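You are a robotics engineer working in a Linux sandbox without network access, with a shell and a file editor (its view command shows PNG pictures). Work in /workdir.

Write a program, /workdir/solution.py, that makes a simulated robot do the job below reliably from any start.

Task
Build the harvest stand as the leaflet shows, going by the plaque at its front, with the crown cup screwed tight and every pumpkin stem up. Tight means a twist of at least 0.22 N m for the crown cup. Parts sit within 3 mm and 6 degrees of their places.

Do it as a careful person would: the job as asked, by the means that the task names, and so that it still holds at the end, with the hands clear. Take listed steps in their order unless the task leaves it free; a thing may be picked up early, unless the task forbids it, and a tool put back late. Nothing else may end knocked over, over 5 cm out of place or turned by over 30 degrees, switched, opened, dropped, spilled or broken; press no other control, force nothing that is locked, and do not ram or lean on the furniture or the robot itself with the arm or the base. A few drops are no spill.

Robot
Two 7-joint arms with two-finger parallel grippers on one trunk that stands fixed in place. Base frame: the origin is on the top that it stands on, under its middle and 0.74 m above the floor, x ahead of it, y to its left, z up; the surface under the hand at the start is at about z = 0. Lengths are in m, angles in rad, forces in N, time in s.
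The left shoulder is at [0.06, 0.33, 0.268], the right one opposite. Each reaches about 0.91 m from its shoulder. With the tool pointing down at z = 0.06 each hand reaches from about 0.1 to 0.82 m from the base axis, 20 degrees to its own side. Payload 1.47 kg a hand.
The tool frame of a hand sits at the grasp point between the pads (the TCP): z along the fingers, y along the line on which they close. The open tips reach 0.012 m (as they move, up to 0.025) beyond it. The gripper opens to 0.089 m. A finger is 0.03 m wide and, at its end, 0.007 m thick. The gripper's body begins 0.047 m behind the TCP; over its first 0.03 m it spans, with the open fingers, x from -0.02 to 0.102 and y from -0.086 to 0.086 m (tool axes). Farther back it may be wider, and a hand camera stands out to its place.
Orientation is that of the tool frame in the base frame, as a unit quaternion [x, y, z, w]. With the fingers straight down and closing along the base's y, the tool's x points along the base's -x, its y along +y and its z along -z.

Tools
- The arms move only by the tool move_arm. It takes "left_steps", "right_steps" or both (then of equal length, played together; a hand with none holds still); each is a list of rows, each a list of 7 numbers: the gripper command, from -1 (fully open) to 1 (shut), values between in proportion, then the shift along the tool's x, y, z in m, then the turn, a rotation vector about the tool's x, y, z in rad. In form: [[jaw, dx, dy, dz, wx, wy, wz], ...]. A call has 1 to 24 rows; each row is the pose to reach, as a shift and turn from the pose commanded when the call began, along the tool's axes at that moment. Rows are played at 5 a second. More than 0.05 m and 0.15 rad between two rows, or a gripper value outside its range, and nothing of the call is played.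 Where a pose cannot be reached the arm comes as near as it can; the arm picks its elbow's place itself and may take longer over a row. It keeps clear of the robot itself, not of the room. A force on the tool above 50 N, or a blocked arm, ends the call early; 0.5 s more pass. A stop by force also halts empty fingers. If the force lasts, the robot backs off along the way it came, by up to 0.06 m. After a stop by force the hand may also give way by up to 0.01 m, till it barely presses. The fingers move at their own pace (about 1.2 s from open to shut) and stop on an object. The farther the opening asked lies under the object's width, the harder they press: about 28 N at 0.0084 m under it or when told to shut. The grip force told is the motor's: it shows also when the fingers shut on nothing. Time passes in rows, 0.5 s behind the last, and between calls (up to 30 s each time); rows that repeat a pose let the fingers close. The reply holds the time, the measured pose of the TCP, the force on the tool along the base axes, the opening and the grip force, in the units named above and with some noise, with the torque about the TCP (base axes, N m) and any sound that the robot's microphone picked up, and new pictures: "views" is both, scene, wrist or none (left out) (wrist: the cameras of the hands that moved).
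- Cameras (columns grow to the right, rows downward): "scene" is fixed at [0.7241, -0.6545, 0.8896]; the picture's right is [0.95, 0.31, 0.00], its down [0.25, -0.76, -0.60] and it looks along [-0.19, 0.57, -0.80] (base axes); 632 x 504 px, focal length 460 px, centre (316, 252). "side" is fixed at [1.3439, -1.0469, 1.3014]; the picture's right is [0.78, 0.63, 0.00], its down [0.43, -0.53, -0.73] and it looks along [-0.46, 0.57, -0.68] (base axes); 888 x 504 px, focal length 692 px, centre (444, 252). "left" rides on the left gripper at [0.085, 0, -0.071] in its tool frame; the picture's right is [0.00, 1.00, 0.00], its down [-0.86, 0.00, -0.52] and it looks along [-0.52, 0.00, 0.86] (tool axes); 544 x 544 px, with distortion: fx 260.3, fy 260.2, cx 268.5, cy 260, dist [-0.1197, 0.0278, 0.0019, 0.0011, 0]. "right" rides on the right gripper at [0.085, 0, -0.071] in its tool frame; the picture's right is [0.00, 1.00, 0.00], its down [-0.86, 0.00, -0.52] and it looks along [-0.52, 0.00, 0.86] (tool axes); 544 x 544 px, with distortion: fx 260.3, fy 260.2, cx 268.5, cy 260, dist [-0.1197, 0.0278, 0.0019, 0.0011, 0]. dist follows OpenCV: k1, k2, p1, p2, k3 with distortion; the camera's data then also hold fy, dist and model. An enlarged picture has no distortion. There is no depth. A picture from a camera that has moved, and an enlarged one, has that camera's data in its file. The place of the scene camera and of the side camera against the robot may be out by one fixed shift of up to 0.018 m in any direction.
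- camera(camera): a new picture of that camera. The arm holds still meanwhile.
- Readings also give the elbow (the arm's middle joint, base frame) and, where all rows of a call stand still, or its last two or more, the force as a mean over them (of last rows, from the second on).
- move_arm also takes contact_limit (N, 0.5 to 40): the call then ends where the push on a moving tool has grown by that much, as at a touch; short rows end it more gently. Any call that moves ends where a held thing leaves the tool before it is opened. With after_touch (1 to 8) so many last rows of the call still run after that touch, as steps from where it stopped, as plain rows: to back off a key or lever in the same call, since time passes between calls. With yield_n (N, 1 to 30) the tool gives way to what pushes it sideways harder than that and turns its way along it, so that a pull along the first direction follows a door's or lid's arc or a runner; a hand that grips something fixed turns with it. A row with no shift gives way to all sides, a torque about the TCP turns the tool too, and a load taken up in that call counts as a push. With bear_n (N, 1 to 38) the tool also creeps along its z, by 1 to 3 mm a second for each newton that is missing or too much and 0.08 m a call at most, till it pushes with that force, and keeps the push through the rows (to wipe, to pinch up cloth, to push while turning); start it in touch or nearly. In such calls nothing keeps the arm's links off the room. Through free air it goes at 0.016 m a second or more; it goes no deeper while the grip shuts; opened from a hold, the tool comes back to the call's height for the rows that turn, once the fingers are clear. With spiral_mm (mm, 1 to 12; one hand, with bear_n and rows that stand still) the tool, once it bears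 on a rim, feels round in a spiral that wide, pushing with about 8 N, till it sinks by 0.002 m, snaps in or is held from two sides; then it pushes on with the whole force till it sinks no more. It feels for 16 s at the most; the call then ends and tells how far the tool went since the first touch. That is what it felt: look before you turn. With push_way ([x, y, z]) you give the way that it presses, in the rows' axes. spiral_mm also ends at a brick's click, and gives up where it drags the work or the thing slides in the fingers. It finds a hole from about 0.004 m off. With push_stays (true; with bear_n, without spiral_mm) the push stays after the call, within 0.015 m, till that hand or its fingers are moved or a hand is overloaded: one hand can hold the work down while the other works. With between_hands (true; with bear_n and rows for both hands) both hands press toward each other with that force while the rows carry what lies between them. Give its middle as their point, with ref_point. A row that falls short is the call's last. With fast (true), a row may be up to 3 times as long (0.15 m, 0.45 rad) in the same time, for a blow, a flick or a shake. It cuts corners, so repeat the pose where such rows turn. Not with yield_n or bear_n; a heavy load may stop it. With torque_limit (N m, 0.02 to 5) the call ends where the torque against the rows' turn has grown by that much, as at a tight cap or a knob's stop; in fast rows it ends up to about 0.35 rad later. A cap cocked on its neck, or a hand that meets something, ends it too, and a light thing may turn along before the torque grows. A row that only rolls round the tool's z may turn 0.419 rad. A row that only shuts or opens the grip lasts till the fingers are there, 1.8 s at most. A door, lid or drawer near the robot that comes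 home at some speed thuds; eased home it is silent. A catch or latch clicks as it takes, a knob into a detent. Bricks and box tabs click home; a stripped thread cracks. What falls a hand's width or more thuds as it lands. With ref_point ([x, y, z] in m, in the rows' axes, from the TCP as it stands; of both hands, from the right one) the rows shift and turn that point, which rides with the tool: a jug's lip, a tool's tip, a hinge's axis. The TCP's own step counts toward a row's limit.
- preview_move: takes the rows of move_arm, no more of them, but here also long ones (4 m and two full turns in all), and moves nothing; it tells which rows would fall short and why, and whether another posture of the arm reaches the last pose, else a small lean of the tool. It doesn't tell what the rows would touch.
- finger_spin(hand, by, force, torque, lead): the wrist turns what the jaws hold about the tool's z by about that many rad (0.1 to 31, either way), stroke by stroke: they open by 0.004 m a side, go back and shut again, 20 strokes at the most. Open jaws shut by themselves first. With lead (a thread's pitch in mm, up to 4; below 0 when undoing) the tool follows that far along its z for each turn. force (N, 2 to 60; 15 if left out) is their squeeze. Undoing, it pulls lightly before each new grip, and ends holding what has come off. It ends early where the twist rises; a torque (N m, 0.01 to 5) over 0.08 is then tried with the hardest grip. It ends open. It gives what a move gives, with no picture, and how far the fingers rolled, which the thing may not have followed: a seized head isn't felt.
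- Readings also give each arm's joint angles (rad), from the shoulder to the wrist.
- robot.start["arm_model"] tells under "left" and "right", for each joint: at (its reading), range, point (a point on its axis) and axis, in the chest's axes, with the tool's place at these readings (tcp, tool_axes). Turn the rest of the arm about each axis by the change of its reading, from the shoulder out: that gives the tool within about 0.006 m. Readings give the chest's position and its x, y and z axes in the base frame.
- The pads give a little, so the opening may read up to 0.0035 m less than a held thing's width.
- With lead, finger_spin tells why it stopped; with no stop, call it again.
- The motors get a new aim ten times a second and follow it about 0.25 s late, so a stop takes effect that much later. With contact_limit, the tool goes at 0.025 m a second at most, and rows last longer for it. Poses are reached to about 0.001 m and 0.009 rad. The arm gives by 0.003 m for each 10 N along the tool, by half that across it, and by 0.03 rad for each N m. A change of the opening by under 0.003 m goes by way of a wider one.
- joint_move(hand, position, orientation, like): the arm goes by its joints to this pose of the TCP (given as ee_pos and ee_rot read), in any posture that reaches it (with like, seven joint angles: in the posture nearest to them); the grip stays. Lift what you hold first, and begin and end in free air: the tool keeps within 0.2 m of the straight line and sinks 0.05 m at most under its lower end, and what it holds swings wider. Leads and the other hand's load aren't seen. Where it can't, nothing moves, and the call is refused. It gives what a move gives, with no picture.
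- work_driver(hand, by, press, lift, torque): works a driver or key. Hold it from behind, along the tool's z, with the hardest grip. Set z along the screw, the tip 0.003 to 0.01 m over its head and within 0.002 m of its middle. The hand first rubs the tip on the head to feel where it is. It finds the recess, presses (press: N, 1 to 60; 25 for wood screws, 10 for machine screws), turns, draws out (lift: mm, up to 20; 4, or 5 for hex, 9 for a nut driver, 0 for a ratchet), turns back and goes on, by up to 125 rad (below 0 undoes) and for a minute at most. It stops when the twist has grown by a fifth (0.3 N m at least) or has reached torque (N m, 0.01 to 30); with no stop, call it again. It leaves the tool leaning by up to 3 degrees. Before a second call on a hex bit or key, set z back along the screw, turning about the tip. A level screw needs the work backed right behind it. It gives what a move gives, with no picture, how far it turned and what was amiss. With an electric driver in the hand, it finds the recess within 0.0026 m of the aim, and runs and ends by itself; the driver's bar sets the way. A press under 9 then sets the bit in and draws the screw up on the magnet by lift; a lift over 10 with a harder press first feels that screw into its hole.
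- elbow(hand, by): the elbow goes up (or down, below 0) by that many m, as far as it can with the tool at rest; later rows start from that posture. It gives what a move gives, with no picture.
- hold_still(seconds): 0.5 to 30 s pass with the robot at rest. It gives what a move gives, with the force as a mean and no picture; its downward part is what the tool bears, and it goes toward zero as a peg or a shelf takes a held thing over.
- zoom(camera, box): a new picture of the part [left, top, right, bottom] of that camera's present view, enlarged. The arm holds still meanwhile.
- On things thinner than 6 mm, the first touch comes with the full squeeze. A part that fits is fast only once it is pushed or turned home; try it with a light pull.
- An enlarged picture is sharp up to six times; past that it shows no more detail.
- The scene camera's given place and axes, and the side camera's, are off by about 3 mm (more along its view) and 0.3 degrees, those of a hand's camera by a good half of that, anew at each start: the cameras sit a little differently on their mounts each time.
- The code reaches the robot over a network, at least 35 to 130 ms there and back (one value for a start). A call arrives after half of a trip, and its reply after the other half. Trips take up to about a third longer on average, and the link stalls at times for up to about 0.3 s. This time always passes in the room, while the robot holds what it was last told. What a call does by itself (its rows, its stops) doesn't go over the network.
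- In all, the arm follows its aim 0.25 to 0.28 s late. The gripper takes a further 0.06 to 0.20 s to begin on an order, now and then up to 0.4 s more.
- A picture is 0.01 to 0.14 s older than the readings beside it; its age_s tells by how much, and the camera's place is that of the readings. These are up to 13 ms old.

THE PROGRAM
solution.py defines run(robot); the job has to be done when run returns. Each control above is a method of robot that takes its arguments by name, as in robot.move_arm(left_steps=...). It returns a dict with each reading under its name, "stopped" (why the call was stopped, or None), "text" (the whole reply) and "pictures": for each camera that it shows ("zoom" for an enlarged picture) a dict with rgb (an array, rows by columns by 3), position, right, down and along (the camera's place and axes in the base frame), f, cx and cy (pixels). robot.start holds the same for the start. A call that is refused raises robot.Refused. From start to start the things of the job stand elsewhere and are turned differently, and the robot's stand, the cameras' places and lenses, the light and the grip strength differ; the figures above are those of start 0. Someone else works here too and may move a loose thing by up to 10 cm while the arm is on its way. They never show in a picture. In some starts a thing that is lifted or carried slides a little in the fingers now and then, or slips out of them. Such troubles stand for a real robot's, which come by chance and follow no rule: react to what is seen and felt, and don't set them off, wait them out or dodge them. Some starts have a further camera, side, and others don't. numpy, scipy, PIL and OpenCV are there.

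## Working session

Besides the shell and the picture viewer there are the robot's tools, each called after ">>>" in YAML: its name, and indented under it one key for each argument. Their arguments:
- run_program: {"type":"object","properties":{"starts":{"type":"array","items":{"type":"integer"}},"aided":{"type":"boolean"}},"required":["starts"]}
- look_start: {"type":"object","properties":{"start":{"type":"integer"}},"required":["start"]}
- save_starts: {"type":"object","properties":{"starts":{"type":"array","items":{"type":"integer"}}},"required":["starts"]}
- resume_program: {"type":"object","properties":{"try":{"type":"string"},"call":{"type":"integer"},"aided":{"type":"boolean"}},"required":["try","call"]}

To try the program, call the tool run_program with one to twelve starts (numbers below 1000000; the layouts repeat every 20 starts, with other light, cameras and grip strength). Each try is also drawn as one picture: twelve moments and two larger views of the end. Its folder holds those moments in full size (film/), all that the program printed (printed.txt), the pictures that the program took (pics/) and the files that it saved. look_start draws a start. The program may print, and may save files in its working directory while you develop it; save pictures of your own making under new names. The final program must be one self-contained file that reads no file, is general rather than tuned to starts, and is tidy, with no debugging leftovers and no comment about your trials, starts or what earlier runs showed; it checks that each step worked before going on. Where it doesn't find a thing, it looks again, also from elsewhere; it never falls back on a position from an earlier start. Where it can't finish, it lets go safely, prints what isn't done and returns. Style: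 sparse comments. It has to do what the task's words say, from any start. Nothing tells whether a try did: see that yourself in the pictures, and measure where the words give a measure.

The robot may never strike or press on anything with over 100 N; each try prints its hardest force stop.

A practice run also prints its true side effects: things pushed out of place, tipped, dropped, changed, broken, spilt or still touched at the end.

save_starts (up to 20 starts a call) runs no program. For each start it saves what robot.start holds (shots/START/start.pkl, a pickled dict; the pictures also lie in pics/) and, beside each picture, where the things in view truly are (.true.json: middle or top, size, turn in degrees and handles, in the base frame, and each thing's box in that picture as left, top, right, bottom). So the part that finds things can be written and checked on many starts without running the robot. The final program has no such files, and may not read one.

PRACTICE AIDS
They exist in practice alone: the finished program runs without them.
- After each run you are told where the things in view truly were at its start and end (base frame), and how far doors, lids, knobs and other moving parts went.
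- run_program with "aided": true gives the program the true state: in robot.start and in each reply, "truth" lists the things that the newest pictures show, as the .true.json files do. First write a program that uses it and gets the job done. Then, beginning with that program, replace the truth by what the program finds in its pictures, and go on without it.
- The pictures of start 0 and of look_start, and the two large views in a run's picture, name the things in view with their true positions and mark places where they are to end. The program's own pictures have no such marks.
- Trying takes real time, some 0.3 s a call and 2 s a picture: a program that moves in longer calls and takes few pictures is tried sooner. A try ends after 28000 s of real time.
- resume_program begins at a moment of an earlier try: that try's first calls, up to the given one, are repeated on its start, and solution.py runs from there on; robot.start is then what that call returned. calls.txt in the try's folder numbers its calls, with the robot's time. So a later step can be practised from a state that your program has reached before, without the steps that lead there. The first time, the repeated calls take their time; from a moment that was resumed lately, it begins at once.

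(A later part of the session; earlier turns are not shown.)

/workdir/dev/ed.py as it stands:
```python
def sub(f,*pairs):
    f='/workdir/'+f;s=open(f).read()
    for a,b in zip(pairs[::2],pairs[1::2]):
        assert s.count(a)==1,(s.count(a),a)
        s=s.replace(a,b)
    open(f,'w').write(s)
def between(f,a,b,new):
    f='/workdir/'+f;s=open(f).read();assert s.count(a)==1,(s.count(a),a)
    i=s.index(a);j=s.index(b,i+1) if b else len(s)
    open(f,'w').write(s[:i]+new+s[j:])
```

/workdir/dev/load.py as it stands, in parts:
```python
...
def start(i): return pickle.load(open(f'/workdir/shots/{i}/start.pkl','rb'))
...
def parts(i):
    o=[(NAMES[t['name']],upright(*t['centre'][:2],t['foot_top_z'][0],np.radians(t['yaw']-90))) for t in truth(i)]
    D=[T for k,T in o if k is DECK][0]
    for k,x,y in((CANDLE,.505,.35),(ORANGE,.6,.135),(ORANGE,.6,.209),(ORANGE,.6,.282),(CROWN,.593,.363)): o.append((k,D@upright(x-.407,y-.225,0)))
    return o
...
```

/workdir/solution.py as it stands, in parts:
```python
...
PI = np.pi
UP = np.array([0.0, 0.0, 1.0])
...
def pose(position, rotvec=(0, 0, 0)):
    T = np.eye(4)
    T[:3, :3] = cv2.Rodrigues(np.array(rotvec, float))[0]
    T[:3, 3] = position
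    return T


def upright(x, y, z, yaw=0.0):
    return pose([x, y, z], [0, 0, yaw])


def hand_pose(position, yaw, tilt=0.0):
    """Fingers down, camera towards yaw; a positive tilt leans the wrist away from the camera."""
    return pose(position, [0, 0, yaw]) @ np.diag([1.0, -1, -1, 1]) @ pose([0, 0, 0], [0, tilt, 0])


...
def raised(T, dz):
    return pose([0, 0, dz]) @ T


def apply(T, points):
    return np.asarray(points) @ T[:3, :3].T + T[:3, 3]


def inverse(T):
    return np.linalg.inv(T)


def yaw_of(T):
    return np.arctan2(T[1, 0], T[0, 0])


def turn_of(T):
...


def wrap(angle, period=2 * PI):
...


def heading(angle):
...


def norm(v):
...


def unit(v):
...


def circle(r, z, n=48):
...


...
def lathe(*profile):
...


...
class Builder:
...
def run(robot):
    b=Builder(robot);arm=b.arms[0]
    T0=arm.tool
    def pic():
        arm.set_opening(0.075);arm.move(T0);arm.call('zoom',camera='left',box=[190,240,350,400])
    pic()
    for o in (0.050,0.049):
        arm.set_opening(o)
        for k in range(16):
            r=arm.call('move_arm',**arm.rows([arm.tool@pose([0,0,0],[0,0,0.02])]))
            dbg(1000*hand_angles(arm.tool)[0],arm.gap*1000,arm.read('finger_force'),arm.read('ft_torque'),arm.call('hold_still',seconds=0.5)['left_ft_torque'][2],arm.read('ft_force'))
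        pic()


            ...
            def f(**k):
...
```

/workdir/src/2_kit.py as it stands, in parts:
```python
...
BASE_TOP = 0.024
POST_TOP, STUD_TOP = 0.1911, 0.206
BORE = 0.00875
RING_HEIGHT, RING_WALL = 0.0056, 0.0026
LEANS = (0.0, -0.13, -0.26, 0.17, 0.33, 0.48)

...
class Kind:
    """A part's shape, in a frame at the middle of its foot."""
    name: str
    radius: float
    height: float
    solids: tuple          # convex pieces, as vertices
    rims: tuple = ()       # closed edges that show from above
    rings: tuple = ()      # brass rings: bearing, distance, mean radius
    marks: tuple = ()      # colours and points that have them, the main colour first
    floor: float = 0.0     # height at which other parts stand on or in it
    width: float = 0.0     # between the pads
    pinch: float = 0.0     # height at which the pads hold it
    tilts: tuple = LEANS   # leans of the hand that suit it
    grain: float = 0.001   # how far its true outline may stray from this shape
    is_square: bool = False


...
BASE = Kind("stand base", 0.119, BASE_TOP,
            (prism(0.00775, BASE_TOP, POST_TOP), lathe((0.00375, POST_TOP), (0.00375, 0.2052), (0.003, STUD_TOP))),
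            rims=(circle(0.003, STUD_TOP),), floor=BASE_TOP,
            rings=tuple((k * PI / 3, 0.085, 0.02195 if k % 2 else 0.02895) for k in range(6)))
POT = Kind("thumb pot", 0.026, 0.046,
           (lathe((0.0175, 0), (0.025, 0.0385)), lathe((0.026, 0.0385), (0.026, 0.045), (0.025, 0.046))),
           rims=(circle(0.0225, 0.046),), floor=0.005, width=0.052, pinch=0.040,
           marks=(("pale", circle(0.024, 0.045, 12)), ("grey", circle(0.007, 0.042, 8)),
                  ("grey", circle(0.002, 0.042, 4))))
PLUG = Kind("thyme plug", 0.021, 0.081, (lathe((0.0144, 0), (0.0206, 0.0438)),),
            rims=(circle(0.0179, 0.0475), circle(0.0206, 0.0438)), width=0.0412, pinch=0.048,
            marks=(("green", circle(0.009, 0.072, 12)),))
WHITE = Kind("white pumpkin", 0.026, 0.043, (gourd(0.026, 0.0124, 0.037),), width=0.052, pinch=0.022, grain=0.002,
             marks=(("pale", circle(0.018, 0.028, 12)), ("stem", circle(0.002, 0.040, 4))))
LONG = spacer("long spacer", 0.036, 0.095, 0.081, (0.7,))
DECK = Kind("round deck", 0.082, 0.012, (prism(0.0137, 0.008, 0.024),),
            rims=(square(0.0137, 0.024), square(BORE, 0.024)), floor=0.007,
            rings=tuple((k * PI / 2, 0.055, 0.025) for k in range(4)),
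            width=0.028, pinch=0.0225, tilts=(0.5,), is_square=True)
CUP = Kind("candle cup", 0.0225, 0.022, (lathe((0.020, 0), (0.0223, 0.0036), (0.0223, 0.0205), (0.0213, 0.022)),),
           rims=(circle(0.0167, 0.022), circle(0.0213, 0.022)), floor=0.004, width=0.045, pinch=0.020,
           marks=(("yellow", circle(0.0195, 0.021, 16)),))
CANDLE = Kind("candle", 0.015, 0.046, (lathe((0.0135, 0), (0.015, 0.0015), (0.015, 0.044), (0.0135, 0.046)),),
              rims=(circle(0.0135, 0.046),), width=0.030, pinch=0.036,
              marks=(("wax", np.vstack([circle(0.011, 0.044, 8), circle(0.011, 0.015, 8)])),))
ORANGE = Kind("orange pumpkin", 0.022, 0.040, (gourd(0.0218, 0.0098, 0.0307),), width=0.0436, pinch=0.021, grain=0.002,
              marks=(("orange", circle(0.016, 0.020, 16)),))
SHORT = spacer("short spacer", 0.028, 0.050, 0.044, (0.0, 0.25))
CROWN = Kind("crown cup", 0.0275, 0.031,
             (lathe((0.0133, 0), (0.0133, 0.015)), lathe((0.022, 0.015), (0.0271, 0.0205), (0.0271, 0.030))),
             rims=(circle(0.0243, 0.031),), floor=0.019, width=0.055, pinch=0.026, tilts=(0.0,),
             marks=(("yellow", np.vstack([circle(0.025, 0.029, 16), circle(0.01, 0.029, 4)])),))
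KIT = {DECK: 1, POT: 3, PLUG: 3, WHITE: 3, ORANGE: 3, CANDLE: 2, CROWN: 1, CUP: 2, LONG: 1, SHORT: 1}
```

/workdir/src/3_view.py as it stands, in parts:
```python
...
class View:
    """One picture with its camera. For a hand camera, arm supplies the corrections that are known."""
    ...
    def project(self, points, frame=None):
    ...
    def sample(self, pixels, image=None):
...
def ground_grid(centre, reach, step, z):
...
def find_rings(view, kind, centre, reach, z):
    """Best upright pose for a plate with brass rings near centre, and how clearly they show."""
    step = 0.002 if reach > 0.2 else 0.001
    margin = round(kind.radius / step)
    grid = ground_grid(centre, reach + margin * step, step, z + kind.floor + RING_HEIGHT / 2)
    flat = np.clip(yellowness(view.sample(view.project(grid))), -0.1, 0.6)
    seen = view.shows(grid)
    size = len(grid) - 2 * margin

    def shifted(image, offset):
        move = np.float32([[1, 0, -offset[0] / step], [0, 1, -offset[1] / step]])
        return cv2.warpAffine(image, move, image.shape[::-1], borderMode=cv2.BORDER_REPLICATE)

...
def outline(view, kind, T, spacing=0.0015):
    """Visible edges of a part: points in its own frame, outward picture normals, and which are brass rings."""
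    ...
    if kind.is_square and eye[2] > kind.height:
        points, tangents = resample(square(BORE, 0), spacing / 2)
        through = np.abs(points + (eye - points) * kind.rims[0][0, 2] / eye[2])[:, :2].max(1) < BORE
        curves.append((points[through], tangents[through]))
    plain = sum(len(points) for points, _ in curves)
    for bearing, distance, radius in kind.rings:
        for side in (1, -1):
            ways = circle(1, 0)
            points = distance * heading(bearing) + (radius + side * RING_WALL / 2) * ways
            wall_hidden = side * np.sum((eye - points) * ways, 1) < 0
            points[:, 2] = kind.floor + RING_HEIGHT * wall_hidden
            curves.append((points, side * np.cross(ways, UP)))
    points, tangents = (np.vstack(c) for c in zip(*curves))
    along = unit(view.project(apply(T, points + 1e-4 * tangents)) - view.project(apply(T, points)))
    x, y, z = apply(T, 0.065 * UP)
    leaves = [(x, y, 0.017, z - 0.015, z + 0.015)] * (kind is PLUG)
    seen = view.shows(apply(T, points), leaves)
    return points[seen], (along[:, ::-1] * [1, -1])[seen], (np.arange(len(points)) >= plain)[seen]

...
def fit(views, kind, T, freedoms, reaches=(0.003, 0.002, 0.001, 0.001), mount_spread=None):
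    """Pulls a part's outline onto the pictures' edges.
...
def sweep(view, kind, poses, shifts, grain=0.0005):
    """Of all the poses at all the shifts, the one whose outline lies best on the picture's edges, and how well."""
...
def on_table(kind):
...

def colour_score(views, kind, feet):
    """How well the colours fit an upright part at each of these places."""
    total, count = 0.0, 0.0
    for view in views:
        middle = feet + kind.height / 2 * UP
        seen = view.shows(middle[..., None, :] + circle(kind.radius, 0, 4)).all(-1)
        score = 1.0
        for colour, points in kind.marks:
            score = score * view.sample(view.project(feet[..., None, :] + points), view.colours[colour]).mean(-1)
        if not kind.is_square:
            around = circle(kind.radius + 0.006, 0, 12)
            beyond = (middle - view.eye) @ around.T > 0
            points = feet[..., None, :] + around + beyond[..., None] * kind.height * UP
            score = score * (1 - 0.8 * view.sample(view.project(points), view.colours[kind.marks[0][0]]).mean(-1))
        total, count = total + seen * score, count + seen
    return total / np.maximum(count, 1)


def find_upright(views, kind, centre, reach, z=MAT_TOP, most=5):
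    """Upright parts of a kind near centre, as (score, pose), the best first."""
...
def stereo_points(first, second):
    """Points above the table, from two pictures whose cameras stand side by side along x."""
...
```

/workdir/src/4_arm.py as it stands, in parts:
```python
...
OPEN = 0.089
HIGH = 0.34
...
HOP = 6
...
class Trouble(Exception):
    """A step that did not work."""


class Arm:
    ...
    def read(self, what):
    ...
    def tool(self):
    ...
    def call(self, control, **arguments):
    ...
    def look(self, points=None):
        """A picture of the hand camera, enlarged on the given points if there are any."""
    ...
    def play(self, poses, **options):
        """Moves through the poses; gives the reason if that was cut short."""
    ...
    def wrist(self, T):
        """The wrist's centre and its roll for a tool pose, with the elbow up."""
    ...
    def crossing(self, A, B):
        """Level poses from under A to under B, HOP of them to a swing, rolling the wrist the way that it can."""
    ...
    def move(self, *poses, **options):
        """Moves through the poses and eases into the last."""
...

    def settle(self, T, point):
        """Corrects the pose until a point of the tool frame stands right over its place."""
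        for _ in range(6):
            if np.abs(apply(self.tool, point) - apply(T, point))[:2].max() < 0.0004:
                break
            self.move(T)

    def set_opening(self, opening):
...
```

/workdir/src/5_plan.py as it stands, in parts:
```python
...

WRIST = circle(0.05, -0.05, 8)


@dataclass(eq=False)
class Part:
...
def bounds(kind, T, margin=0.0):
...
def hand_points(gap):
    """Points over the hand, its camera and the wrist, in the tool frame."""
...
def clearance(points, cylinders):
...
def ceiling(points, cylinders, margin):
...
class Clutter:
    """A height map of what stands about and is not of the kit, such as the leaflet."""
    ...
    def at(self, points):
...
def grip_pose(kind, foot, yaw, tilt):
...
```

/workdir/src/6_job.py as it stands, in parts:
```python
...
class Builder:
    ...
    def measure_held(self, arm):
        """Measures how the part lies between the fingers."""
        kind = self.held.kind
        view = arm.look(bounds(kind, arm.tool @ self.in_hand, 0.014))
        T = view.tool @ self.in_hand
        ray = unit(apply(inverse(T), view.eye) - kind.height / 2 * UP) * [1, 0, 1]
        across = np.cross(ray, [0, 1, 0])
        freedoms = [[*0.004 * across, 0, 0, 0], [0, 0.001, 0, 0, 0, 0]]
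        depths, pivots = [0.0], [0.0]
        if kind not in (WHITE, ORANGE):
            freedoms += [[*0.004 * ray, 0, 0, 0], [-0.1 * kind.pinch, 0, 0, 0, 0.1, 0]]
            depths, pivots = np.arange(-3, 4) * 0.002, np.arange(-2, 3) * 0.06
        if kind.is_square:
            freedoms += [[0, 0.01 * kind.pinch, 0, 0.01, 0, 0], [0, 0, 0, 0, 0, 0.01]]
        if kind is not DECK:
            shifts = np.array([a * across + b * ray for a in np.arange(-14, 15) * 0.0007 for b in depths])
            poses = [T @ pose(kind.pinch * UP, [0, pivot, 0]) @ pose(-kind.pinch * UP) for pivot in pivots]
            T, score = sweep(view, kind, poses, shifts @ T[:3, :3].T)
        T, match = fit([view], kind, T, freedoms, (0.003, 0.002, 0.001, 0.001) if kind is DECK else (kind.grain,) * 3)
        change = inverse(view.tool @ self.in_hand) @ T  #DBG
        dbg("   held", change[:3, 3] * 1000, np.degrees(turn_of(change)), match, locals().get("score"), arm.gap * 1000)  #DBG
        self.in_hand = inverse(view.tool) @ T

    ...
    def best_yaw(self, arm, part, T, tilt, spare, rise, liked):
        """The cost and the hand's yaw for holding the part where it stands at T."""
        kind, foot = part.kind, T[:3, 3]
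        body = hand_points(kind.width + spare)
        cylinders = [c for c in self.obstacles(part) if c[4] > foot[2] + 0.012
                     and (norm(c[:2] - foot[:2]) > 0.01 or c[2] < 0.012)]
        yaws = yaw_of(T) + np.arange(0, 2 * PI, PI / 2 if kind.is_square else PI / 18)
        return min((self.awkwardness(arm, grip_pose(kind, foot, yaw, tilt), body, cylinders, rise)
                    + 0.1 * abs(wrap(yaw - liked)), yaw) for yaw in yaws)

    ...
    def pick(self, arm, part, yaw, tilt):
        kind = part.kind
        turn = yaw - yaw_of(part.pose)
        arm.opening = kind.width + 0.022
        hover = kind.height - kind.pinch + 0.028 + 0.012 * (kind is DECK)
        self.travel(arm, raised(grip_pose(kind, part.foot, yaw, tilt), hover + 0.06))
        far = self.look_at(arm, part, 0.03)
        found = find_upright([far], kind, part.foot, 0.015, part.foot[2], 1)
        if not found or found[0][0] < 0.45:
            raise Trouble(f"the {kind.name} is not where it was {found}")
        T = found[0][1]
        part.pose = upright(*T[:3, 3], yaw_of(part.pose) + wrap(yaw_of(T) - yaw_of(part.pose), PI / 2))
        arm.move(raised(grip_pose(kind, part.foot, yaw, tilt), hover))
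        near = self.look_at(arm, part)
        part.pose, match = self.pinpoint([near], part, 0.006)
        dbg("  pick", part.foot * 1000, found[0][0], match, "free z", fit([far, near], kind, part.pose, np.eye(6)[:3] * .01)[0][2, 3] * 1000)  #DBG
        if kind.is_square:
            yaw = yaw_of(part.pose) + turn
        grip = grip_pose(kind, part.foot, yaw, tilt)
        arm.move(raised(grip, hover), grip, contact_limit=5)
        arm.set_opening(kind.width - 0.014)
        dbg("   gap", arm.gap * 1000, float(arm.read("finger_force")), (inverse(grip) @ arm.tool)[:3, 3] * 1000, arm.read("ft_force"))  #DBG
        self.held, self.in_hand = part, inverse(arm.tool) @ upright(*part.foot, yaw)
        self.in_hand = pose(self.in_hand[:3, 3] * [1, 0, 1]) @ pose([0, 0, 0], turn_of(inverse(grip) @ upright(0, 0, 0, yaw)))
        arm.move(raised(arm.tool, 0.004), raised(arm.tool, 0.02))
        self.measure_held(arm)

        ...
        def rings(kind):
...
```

View /workdir/dev/z.jpg

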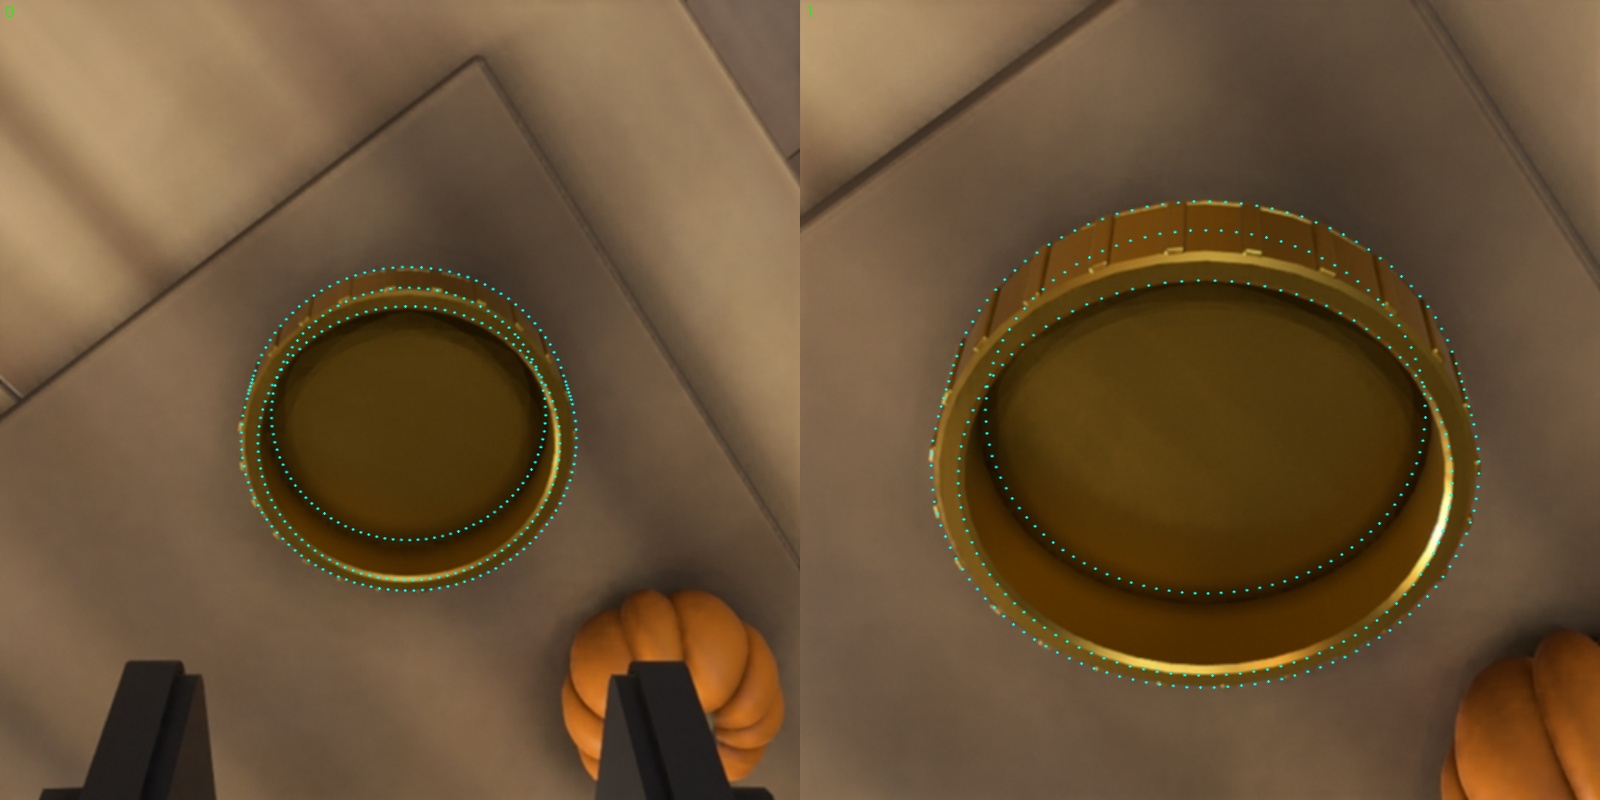

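```bash
cd /workdir/dev && cat > a.py <<'EOF'
from ed import *
sub('src/2_kit.py','RING_HEIGHT, RING_WALL = 0.0056, 0.0026\n','',
'    rings: tuple = ()      # brass rings: bearing, distance, mean radius\n','    rings: tuple = ()      # brass rings: bearing, distance, mean radius\n    ring_wall: float = 0.0\n    ring_height: float = 0.0\n',
'rims=(circle(0.003, STUD_TOP),), floor=BASE_TOP,','rims=(circle(0.003, STUD_TOP),), floor=BASE_TOP, ring_wall=0.00245, ring_height=0.0056,',
'floor=0.007,','floor=0.008, ring_wall=0.002, ring_height=0.0047,','(k * PI / 2, 0.055, 0.025)','(k * PI / 2, 0.0545, 0.0247)',
'floor=0.019,','floor=0.0205,','width=0.0436, pinch=0.021','width=0.0436, pinch=0.023')
sub('src/3_view.py','kind.floor + RING_HEIGHT / 2','kind.floor + kind.ring_height / 2','side * RING_WALL / 2','side * kind.ring_wall / 2','RING_HEIGHT * wall_hidden','kind.ring_height * wall_hidden')
EOF
python3 a.py; cd ..; cp src/6_job.py dev/old_job.py
cat > src/6_bench.py <<'EOF'
# ---------------------------------------------------------------- the bench

MOUNT_SPREAD = np.array([0.003, 0.003, 0.004, 0.004, 0.004, 0.004])
NARROWING = (0.006, 0.004, 0.003, 0.002, 0.001, 0.0006, 0.0004)
POST_END = lathe((0.03, 0.16), (0.03, 0.215))


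def dbg(*a):  #DBG
    print(len(globals().get("LOG", [])) - 1, *[np.round(x, 2).tolist() if isinstance(x, (np.ndarray, float)) else x for x in a], file=open("dbg.txt", "a"))  #DBG
class Bench:
    """What stands where, and how to get about and look at it."""

    def __init__(self, robot):
        self.robot = robot
        readings = dict(robot.start)
        self.arms = [Arm(robot, readings, name) for name in ("left", "right")]
        self.parts = []
        self.base = None
        self.clutter = None
        self.held = None
        self.in_hand = None

    def loose(self, kind):
        return [part for part in self.parts if part.kind is kind and part.support is None]

    def missing(self):
        return {kind: n - sum(part.kind is kind for part in self.parts) for kind, n in KIT.items()}

    def shift(self, part, T):
        """Notes a new pose for a part and for all that it carries."""
        change = T @ inverse(part.pose)
        part.pose = T
        for other in self.parts:
            if other.support is part:
                self.shift(other, change @ other.pose)

    def obstacles(self, without=None):
        return [c for part in self.parts if part not in (without, self.held) for c in part.cylinders()]

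    def nearer_arm(self, point):
        return min(self.arms, key=lambda arm: abs(norm((point - arm.shoulder)[:2]) - 0.45))

    # ---- moving

    def park(self, arm, swing=0.55):
        bearing = arm.side * swing
        self.glide(arm, hand_pose(arm.shoulder * [1, 1, 0] + 0.39 * heading(bearing) + HIGH * UP, bearing))

    def travel(self, arm, T):
        """Takes the other arm out of the way and goes to T."""
        other = next(a for a in self.arms if a is not arm)
        crowded = min(norm((P[:3, 3] - other.shoulder)[:2]) for P in (T, arm.tool)) < 0.4
        swing = min(PI / 2, 1.7 + other.side * wrap(yaw_of(self.base.pose), 2 * PI / 3)) if crowded else 0.55
        if other.side * other.bearing(other.tool[:3, 3]) < swing - 0.05 or other.tool[2, 3] < 0.3:
            self.park(other, swing)
        self.glide(arm, T)

    def glide(self, arm, T):
        """Goes up, across and down to T, over whatever stands in the way."""
        way = arm.crossing(arm.tool, T)
        heights = np.full(len(way), HIGH)
        if self.clutter:
            body = hand_points(max(arm.gap, arm.opening))
            if self.held:
                body = np.vstack([body, bounds(self.held.kind, self.in_hand)[::3], self.in_hand[:3, 3]])
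            for k, P in enumerate(way):
                points = np.vstack([apply(P, body), arm.wrist(P)[0] + WRIST])
                tops = np.maximum(ceiling(points, self.obstacles(), 0.03), self.clutter.at(points))
                heights[k] = min((np.maximum(tops, 0.07) + 0.03 - points[:, 2]).max(), HIGH)
        heights = np.maximum(maximum_filter1d(heights, 2 * HOP + 1), np.linspace(arm.tool[2, 3], T[2, 3], len(way)))
        heights = np.minimum(np.maximum.accumulate(heights), np.maximum.accumulate(heights[::-1])[::-1])
        if heights[0] > arm.tool[2, 3] + 0.005:
            arm.move(raised(way[0], heights[0]))
        for P, height in zip(way[HOP::HOP], heights[HOP::HOP]):
            arm.swing(raised(P, height))
        if heights[-1] > T[2, 3] + 0.002:
            arm.move(T)

    @staticmethod
    def viewpoint(arm, target, yaw, height, standoff):
        """An easy pose with the camera about standoff from the target in the direction yaw."""
        def place(turn, extra, tilt):
            eye = [target[0], target[1], height] + (standoff + extra) * heading(yaw + turn)
            return hand_pose(eye, yaw + turn, tilt) @ pose(-arm.camera[:3, 3])

        def cost(option):
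            turn, extra, tilt = option
            return 3 * arm.strain(place(*option)) + abs(turn) + 5 * abs(extra) + tilt

        return place(*min(product(np.arange(-12, 13) * 0.25, (-0.04, 0, 0.05, 0.1, 0.15), (0, 0.2, 0.4)), key=cost))

    # ---- looking

    def look_at(self, arm, part, margin=0.01, points=None):
        view = arm.look(bounds(part.kind, part.pose, margin) if points is None else points)
        return self.hide_others(view, part)

    def hide_others(self, view, part):
        view.hiders = []
        for other in self.parts:
            if other is self.held:
                other.pose = view.tool @ self.in_hand
            if other is not part:
                view.hiders += [(x, y, r + 0.001, low + 0.002, high) for x, y, r, low, high in other.cylinders()
                                if high > part.foot[2] + 0.008]
        return view

    def calibrate(self, arm):
        """Measures the hand camera's seat and colour cast, and the base, from three sides of the post."""
        bearing = arm.bearing(self.base.foot)
        self.travel(arm, hand_pose(self.base.foot + HIGH * UP, bearing - arm.side * 2.0))
        score, guess = find_rings(arm.look(), BASE, self.base.foot, 0.14, 0.0)
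        if score < 0.4:
            return False
        views = []
        for turn in (2.0, 0.0, -2.0):
            arm.swing(hand_pose(guess[:3, 3] + 0.255 * UP, bearing - arm.side * turn))
            views += [arm.look(apply(guess, POST_END)), arm.look(bounds(BASE, guess))]
        results = []
        for third in range(3):
            for view in views:
                view.mount = np.eye(4)
            turned = guess @ upright(0, 0, 0, third * 2 * PI / 3)
            results.append((*fit(views, BASE, turned, on_table(BASE), NARROWING, MOUNT_SPREAD), views[0].mount))
        self.base.pose, match, mount = max(results, key=lambda result: result[1])
        dbg("calib", arm.name, score, np.array([r[1] for r in results]), self.base.foot * 1000, np.degrees(yaw_of(self.base.pose)), mount[:3, 3] * 1000, turn_of(mount) * 1000)  #DBG
        if match < 0.6:
            return False
        plate = apply(self.base.pose, circle(0.04, BASE_TOP))
        colour = np.median([view.sample(view.project(plate)) for view in views[1::2]], (0, 1))
        arm.mount, arm.cast = mount, -np.diff(np.log(colour + 8))
        return True

    def spot_base(self, views):
        _, T = max((find_rings(view, BASE, [0.45, 0.0], 0.45, 0.0) for view in views), key=lambda found: found[0])
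        return T

    def register(self, views, centre, reach):
        """Adds the parts that the pictures show and that are still missing."""
        missing = self.missing()
        found = [(score + (kind is DECK), kind, T) for kind in KIT if missing[kind]
                 for score, T in find_upright(views, kind, centre, reach) if score > 0.55]
        for score, kind, T in sorted(found, key=lambda f: -f[0]):
            free = all(norm((T[:3, 3] - p.foot)[:2]) > 0.8 * (kind.radius + p.kind.radius) for p in self.parts)
            if missing[kind] and free:
                missing[kind] -= 1
                self.parts.append(Part(kind, T))
                if self.clutter: dbg("   registered", kind.name, T[:3, 3] * 1000, score)  #DBG

    @staticmethod
    def scan(arm):
        first = arm.look()
        arm.move(pose([-0.035, 0, 0]) @ arm.tool)
        return stereo_points(arm.look(), first)

    def beside_base(self, side):
        return self.base.foot + 0.31 * heading(yaw_of(self.base.pose) + side * PI / 2)

    def survey(self):
        """Finds the base, the parts on both sides of it, and whatever else stands about."""
        scene = View(self.robot.start["pictures"]["scene"])
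        self.base = Part(BASE, self.spot_base([scene] + [arm.lens for arm in self.arms]))
        self.parts = [self.base]
        for arm in self.arms:
            self.glide(arm, raised(arm.tool, max(HIGH - arm.tool[2, 3], 0)))
        points = []
        for arm in self.arms:
            for _ in range(3):
                if self.calibrate(arm):
                    break
                self.travel(arm, self.viewpoint(arm, [0.45, 0.0], 0.0, 0.48, 0.1))
                self.base.pose = self.spot_base([arm.look(), View(arm.call("camera", camera="scene")["pictures"]["scene"])])
            else:
                raise Trouble("the base of the stand was not found")
            front = yaw_of(self.base.pose)
            self.travel(arm, self.viewpoint(arm, self.base.foot, front + arm.side * 0.6, 0.42, 0.1))
            points.append(self.scan(arm))
            target, views = self.beside_base(arm.side), []
            for turn in (-1.0, 0.3):
                self.travel(arm, self.viewpoint(arm, target, front + arm.side * turn, 0.45, 0.1))
                views.append(arm.look(target + circle(0.22, 0.05)))
                points.append(self.scan(arm))
            self.register(views, target, 0.27)
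        self.clutter = Clutter(np.vstack(points), self.parts)
        dbg("missing", [k.name for k, n in self.missing().items() if n])  #DBG

    def confirm_plaque(self, arm):
        """The rings and the square post single out a front; the dark plaque has to be there."""
        for turn in (0.0, 0.4, -0.4):
            self.travel(arm, self.viewpoint(arm, self.base.foot, yaw_of(self.base.pose) + turn, 0.33, 0.27))
            rim = BASE.radius * heading(np.linspace(-0.6, 0.6, 48))
            rim = apply(self.base.pose, rim + np.linspace(0.006, 0.018, 7)[:, None, None] * UP)
            view = arm.look(rim.reshape(-1, 3))
            shade = view.sample(view.project(rim))[..., 2]
            ratio = np.median(shade[:, 18:30]) / np.median(np.delete(shade, np.s_[12:36], 1))
            dbg("plaque", float(ratio))  #DBG
            return

    def search(self, centre, turn=0.0):
        """Looks round centre from two sides and brings the list of loose parts up to date."""
        arm, views = self.nearer_arm(centre), []
        arm.opening = OPEN
        for yaw in arm.bearing(centre) + turn + np.array([-0.65, 0.65]):
            self.travel(arm, self.viewpoint(arm, centre, yaw, 0.38, 0.09))
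            views.append(arm.look(centre * [1, 1, 0] + circle(0.18, 0.05)))
        for part in [p for kind in KIT for p in self.loose(kind) if norm((p.foot - centre)[:2]) < 0.15]:
            found = find_upright(views, part.kind, part.foot, 0.012, part.foot[2], 1)
            if found and found[0][0] > 0.45:
                part.pose = found[0][1]
            else:
                dbg("   gone", part.kind.name, part.foot * 1000, found)  #DBG
                self.parts.remove(part)
        self.register(views, centre, 0.18)

    def find(self, kind, last_seen=None):
        """A loose part of this kind, the nearest to the stand; if none is known it is looked for."""
        places = [] if last_seen is None else [last_seen]
        side = 1 if kind in (POT, PLUG, WHITE) else -1
        places += [self.beside_base(-side), self.base.foot, self.beside_base(side)]
        for turn, centre in product((0.0, 1.3, -1.3), places):
            if not self.loose(kind):
                self.search(centre + abs(turn) * 0.07 * heading(yaw_of(self.base.pose) + turn), turn)
        if not self.loose(kind):
            raise GiveUp(f"no {kind.name} was found")
        return min(self.loose(kind), key=lambda part: norm(part.foot - self.base.foot))

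    def find_stand(self, arm):
        """Finds the stand anew by the rings of its upper plate."""
        plate = next((p for p in self.parts if p.kind is DECK and p.support), self.base)
        for turn in (0.0, 0.9, -0.9):
            yaw = arm.bearing(plate.foot) + turn
            aside = 0.15 * (self.held in self.loose(DECK)) * heading(yaw + arm.side * PI / 2)
            self.travel(arm, hand_pose(self.base.foot + aside + HIGH * UP, yaw, 0.25))
            view = arm.look()
            score, T = find_rings(view, plate.kind, plate.foot, 0.13, plate.foot[2])
            T = upright(*T[:3, 3], nearest_yaw(plate.kind, T, plate.pose))
            before = self.base.pose
            self.shift(self.base, T @ inverse(plate.pose) @ before)
            T, match = fit([self.look_at(arm, plate)], plate.kind, T, on_table(plate.kind), NARROWING[:5])
            dbg("   stand", score, match, T[:3, 3] * 1000)  #DBG
            self.shift(self.base, T @ inverse(plate.pose) @ self.base.pose if match > 0.5 else before)
            if match > 0.5:
                return
        raise Trouble("the stand was not found again")


EOF
cat > src/7_job.py <<'EOF'
# ---------------------------------------------------------------- the job

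ATTEMPTS = 6
PITCH_MM = 1.25
TIGHTENING, PROOF = 0.45, 0.27      # N m: asked of the wrist, and then to be measured on the cup


@dataclass(eq=False)
class Step:
    """A place of the leaflet: seat is in the frame of the part under it, which is met entry above the seat."""
    kind: Kind
    under: "Step" = None
    seat: np.ndarray = None
    entry: float = 0.0
    part: Part = None

    @property
    def support(self):
        return self.under.part

    @property
    def goal(self):
        return self.support.pose @ pose(self.seat)


def leaflet(base):
    """The steps of the leaflet in their order; the rings are counted from the plaque."""
    def in_rings(kind, plate, first):
        return [Step(kind, plate, distance * heading(bearing) + plate.kind.floor * UP, plate.kind.ring_height)
                for bearing, distance, _ in plate.kind.rings[first::2]]

    def inside(kind, holders):
        return [Step(kind, h, h.kind.floor * UP, h.kind.height - h.kind.floor) for h in holders]

    def on_post(kind, z):
        return [Step(kind, base, z * UP, (STUD_TOP if kind is CROWN else POST_TOP) - z)]

    pots, deck, crown = in_rings(POT, base, 1), on_post(DECK, 0.119), on_post(CROWN, 0.1925)
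    cups = in_rings(CUP, deck[0], 1)
    return (pots + inside(PLUG, pots) + in_rings(WHITE, base, 0) + on_post(LONG, BASE_TOP) + deck
            + cups + inside(CANDLE, cups) + in_rings(ORANGE, deck[0], 0)
            + on_post(SHORT, 0.143) + crown + inside(ORANGE, crown))


class Builder(Bench):

    # ---- choosing a grip

    def awkwardness(self, arm, T, body, cylinders, rise):
        points = np.vstack([apply(T, body), arm.wrist(T)[0] + WRIST])
        tight = max(0.0, 0.02 - clearance(points, cylinders)) / 0.008
        buried = np.clip((self.clutter.at(points) - points[:, 2]).max() / 0.01, 0, 10)
        strain = max(arm.strain(T), arm.strain(raised(T, rise)))
        return tight ** 2 + buried + 2 * strain + 20 * (strain > 1)

    def best_yaw(self, arm, part, T, tilt, spare, rise):
        """The cost and the hand's yaw for holding the part where it stands at T."""
        kind, foot = part.kind, T[:3, 3]
        body = hand_points(kind.width + spare)
        cylinders = [MAST] + [(*a.shoulder[:2], 0.065, 0.0, 0.34) for a in self.arms]
        cylinders += [c for c in self.obstacles(part)
                      if c[4] > foot[2] + 0.012 and (norm(c[:2] - foot[:2]) > 0.01 or c[2] < 0.012)]
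        yaws = yaw_of(T) + np.arange(0, 2 * PI, PI / 2 if kind.is_square else PI / 18)
        return min((self.awkwardness(arm, grip_pose(kind, foot, yaw, tilt), body, cylinders, rise)
                    + 0.1 * abs(wrap(yaw - arm.bearing(foot))), yaw) for yaw in yaws)

    def plan(self, part, step):
        """The arm, its tilt and its yaws at both ends that suit a step best."""
        options = []
        for arm, tilt in product(self.arms, part.kind.tilts):
            pick_cost, pick_yaw = self.best_yaw(arm, part, part.pose, tilt, 0.022, 0.12)
            place_cost, place_yaw = self.best_yaw(arm, part, step.goal, tilt, 0.012, step.entry + 0.05)
            cost = pick_cost + place_cost + 2 * abs(tilt) + norm((part.foot - arm.shoulder)[:2])
            options.append((cost, arm, tilt, pick_yaw, place_yaw))
        return min(options, key=lambda option: option[0])[1:]

    # ---- handling

    def check_grip(self, arm):
        kind = self.held.kind
        if not -0.008 < arm.gap - kind.width < 0.004:
            raise Trouble(f"the {kind.name} is not between the fingers")

    def measure_held(self, arm):
        """Measures how the part lies between the fingers."""
        kind = self.held.kind
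        view = arm.look(bounds(kind, arm.tool @ self.in_hand, 0.016))
        self.check_grip(arm)
        T, match = find_held(view, kind, view.tool @ self.in_hand)
        change = inverse(view.tool @ self.in_hand) @ T  #DBG
        dbg("   held", change[:3, 3] * 1000, np.degrees(turn_of(change)), match, arm.gap * 1000)  #DBG
        self.in_hand = inverse(view.tool) @ T

    def pick(self, arm, part, yaw, tilt):
        kind = part.kind
        turn = yaw - yaw_of(part.pose)
        arm.opening = kind.width + 0.022
        hover = kind.height - kind.pinch + 0.028 + 0.012 * (kind is DECK)
        self.travel(arm, raised(grip_pose(kind, part.foot, yaw, tilt), hover + 0.06))
        if part.support is None:
            found = find_upright([self.look_at(arm, part, 0.03)], kind, part.foot, 0.015, part.foot[2], 1)
            dbg("  far", found and found[0][0])  #DBG
            if not found or found[0][0] < 0.45:
                raise Trouble(f"the {kind.name} is not where it was")
            part.pose = upright(*found[0][1][:3, 3], nearest_yaw(kind, found[0][1], part.pose))
        arm.move(raised(grip_pose(kind, part.foot, yaw, tilt), hover))
        part.pose, match = pinpoint(self.look_at(arm, part, 0.014), kind, part.pose)
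        dbg("  pick", part.foot * 1000, match)  #DBG
        if match < 0.4:
            raise Trouble(f"the {kind.name} does not stand as expected")
        if kind.is_square:
            yaw = yaw_of(part.pose) + turn
        grip = grip_pose(kind, part.foot, yaw, tilt)
        arm.move(raised(grip, hover), grip, contact_limit=5)
        arm.set_opening(kind.width - 0.014)
        dbg("   gap", arm.gap * 1000, float(arm.read("finger_force")), (inverse(grip) @ arm.tool)[:3, 3] * 1000, arm.read("ft_force"))  #DBG
        self.held, part.support = part, None
        self.in_hand = pose(apply(inverse(arm.tool), part.foot) * [1, 0, 1], turn_of(inverse(grip) @ upright(0, 0, 0, yaw)))
        self.check_grip(arm)
        arm.move(raised(arm.tool, 0.004), raised(arm.tool, 0.02))
        self.measure_held(arm)

    def sight_support(self, arm, step):
        """Measures the part that is to carry the held one; tells whether it showed where it was."""
        support = step.support
        view = self.look_at(arm, support, points=apply(support.pose, POST_END) if step.kind in (DECK, SHORT, CROWN) else None)
        T, match = fit([view], support.kind, support.pose, on_table(support.kind) * [0.3, 0.3, 0, 0, 0, 0.05])
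        dbg("   support", (apply(T, step.seat) - step.goal[:3, 3])[:2] * 1000, np.degrees(yaw_of(inverse(support.pose) @ T)), match, len(outline(view, support.kind, T)[0]))  #DBG
        if match > 0.5:
            self.shift(support, T)
        return match > 0.5

    def lower(self, arm, step, seated):
        """Lowers the held part to its seat, feeling for the bore where it goes over the post."""
        def above():
            return arm.tool[2, 3] - seated[2, 3]

        support, end = step.support, -0.001
        if support.kind in (POT, CROWN):
            lowest = apply(seated, hand_points(arm.gap))[:, 2].min()
            end = max(end, support.foot[2] + support.kind.height + 0.001 - lowest)
        heights = np.r_[np.arange(step.entry - 0.002, end + 0.003, -0.02), end + 0.003, end + 0.001, end, end]
        on_post = step.kind.is_square or step.kind is CROWN
        arm.play([raised(seated, height) for height in heights], contact_limit=6 if on_post else 4)
        dbg("   down", (arm.tool - seated)[:3, 3] * 1000, arm.read("ft_force"))  #DBG
        deep_enough = 0.0095 if step.kind is CROWN else end + 0.004
        for _ in range(3 * on_post):
            self.check_grip(arm)
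            if above() > deep_enough:
                arm.play([arm.tool] * 3, bear_n=8, spiral_mm=3, push_way=(-arm.tool[2, :3]).tolist())
                dbg("   spiral", (arm.tool - seated)[:3, 3] * 1000, LOG[-1][2]["stopped"])  #DBG
            if above() > deep_enough:
                arm.play([raised(arm.tool, height - above()) for height in heights[-4:]], contact_limit=6)
                dbg("   down", (arm.tool - seated)[:3, 3] * 1000, arm.read("ft_force"))  #DBG
        self.check_grip(arm)
        if above() > deep_enough:
            raise Trouble(f"the {step.kind.name} did not go down to its seat")
        if not on_post:
            arm.settle(raised(seated, above()), self.in_hand[:3, 3], 0.0006)

    def place(self, arm, step, yaw):
        part, kind = self.held, step.kind
        turn = upright(0, 0, 0, yaw - yaw_of(step.goal))

        def aim(height):
            return raised(step.goal @ turn @ inverse(self.in_hand), height)

        def lookout():
            aside = 0.13 * (kind is DECK) * heading(yaw + arm.side * PI / 2)
            return pose(aside) @ aim(step.entry + (0.07 if kind is CROWN else 0.05))

        self.travel(arm, lookout())
        if not self.sight_support(arm, step):
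            self.find_stand(arm)
            self.travel(arm, lookout())
            if not self.sight_support(arm, step) and not step.support.kind.rings:
                raise Trouble(f"the {step.support.kind.name} is not in its place")
        self.measure_held(arm)
        if kind.is_square:
            arm.move(aim(step.entry + 0.05), aim(step.entry + 0.02))
        arm.move(aim(step.entry + 0.003), contact_limit=4)
        self.measure_held(arm)
        arm.settle(aim(step.entry + 0.002), self.in_hand[:3, 3], 0.0004 if kind.is_square else 0.0008)
        self.lower(arm, step, aim(0.0))
        if kind is CROWN:
            self.screw(arm, step)
        self.release(arm)
        part.support, part.pose = step.support, step.goal

    def release(self, arm):
        kind = self.held.kind
        arm.set_opening(kind.width + 0.012)
        self.held = None
        arm.move(raised(arm.tool, 0.02), raised(arm.tool, kind.height - kind.pinch + 0.06 + 0.06 * (kind is DECK)))

    def screw(self, arm, step):
        """Starts the crown cup on its thread, runs it down, and measures the twist that it then holds."""
        axis = step.goal
        arm.play([axis @ upright(0, 0, 0, -0.1 * k) @ inverse(axis) @ arm.tool for k in range(1, 13)], bear_n=4)
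        dbg("   started", (arm.tool @ self.in_hand - axis)[:3, 3] * 1000, LOG[-1][2]["stopped"])  #DBG
        foot = np.r_[axis[:2, 3], axis[2, 3] + 0.007]
        arm.set_opening(CROWN.width + 0.012)
        for _ in range(8):
            arm.swing(grip_pose(CROWN, foot, arm.bearing(foot), 0.0))
            reply = arm.call("finger_spin", hand=arm.name, by=15, lead=PITCH_MM, torque=TIGHTENING)
            dbg("   spin", reply["stopped"], reply.get("fingers rolled"), (arm.tool @ self.in_hand - axis)[:3, 3] * 1000)  #DBG
            foot[2] = max(foot[2] - 0.003, axis[2, 3])
            if reply["stopped"] and self.twist(arm) >= PROOF:
                return
        raise GiveUp("the crown cup did not come tight")

    @staticmethod
    def twist(arm):
        """The twist that the crown cup bears in a grip light enough for a calm reading."""
        arm.set_opening(CROWN.width - 0.006)
        twists = [0.0, 0.0]
        while len(twists) < 12 and min(twists[-2:]) < PROOF:
            arm.play([arm.tool @ upright(0, 0, 0, 0.02)])
            twists.append(arm.read("ft_torque")[2])
        dbg("   twist", np.array(twists), float(arm.read("finger_force")))  #DBG
        arm.set_opening(CROWN.width + 0.012)
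        return min(twists[-2:])

    # ---- steps

    def misfit(self, arm, step, part):
        """How far a part that has just been let go stands from its place."""
        T, match = pinpoint(self.look_at(arm, part, 0.02), part.kind, part.pose)
        dbg("   check", (T - step.goal)[:2, 3] * 1000, np.degrees(yaw_of(inverse(step.goal) @ T)), match)  #DBG
        if match < 0.4:
            raise Trouble(f"the {part.kind.name} does not stand in its place")
        part.pose = T
        return norm((T - step.goal)[:2, 3])

    def recover(self, arm, part):
        """Rises clear after a trouble; a part that is not in the hand is forgotten, to be looked for anew."""
        arm.call("hold_still", seconds=1.0)
        if not self.held or abs(arm.gap - part.kind.width + 0.002) > 0.006:
            self.held = None
            self.parts.remove(part)
            arm.set_opening(part.kind.width + 0.012)
        arm.play([raised(arm.tool, np.clip(HIGH - arm.tool[2, 3], 0, 0.1))])

    def install(self, step):
        part = None
        for attempt in range(ATTEMPTS):
            if not self.held:
                if part not in self.parts:
                    part = self.find(step.kind, part and part.foot)
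                arm, tilt, pick_yaw, place_yaw = self.plan(part, step)
                dbg(step.kind.name, arm.name, "tilt", tilt, np.degrees(wrap(np.array([pick_yaw, place_yaw]))))  #DBG
            try:
                if not self.held:
                    self.pick(arm, part, pick_yaw, tilt)
                self.place(arm, step, place_yaw)
                if self.misfit(arm, step, part) < 0.0016 + 0.0002 * attempt or step.kind in (PLUG, LONG, DECK, SHORT, CROWN):
                    step.part = part
                    return
            except Trouble as trouble:
                print(f"{trouble}; trying again")
                dbg("TROUBLE", str(trouble))  #DBG
                if self.held:
                    part.pose = arm.tool @ self.in_hand
                self.recover(arm, part)
        raise GiveUp(f"the {step.kind.name} could not be set in its place")

    def build(self):
        base = Step(BASE)
        steps = leaflet(base)
        self.survey()
        self.confirm_plaque(self.arms[-1])
        base.part = self.base
        for step in steps:
            self.install(step)
        for arm in self.arms:
            self.park(arm)


def run(robot):
    Builder(robot).build()
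EOF
rm src/6_job.py; cd dev; cat > a.py <<'EOF'
from ed import *
sub('src/3_view.py','def colour_score(views','''def nearest_yaw(kind, T, former):
    """Of the yaws at which a part looks the same as at T, the nearest to that of its former pose."""
    return yaw_of(former) + wrap(yaw_of(T) - yaw_of(former), 2 * PI / 3 if kind is BASE else PI / 2)


def pinpoint(view, kind, T):
    """The exact pose of a part that stands within a few millimetres of T, and the share of its edges that match."""
    if kind.rings:
        return fit([view], kind, T, on_table(kind))
    T, _ = sweep(view, kind, [T], ground_grid([0, 0], 0.006, 0.0007, 0.0).reshape(-1, 3))
    return fit([view], kind, T, on_table(kind), (kind.grain,) * 3)


def find_held(view, kind, T):
    """Likewise for a part that may have slid or pivoted between fingers that close along its y."""
    ray = unit(apply(inverse(T), view.eye) - kind.height / 2 * UP) * [1, 0, 1]
    across = np.cross(ray, [0, 1, 0])
    freedoms = [[*0.004 * across, 0, 0, 0], [0, 0.001, 0, 0, 0, 0]]
    depths, pivots = [0.0], [0.0]
    if kind not in (WHITE, ORANGE):
        freedoms += [[*0.004 * ray, 0, 0, 0], [-0.1 * kind.pinch, 0, 0, 0, 0.1, 0]]
        depths, pivots = np.arange(-3, 4) * 0.002, np.arange(-2, 3) * 0.06
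    if kind.is_square:
        freedoms += [[0, 0.01 * kind.pinch, 0, 0.01, 0, 0], [0, 0, 0, 0, 0, 0.01]]
    if kind.rings:
        return fit([view], kind, T, freedoms)
    shifts = np.array([a * across + b * ray for a in np.arange(-14, 15) * 0.0007 for b in depths])
    poses = [T @ pose(kind.pinch * UP, [0, pivot, 0]) @ pose(-kind.pinch * UP) for pivot in pivots]
    T, _ = sweep(view, kind, poses, shifts @ T[:3, :3].T)
    return fit([view], kind, T, freedoms, (kind.grain,) * 3)


def colour_score(views''')
sub('src/4_arm.py','''    """A step that did not work."""
''','''    """Something did not work and may be tried again."""


class GiveUp(Exception):
    """The job cannot be finished."""
''','def settle(self, T, point):','def settle(self, T, point, within):','.max() < 0.0004:','.max() < within:')
sub('src/5_plan.py','WRIST = circle(0.05, -0.05, 8)\n','WRIST = circle(0.05, -0.05, 8)\nMAST = (-0.03, 0.0, 0.07, 0.0, 0.2)\n')
EOF
python3 a.py; cd ..; sh dev/mk.sh; python3 -m pyflakes solution.py 2>&1 | head
```

```text
python3.13: No module named pyflakes
```

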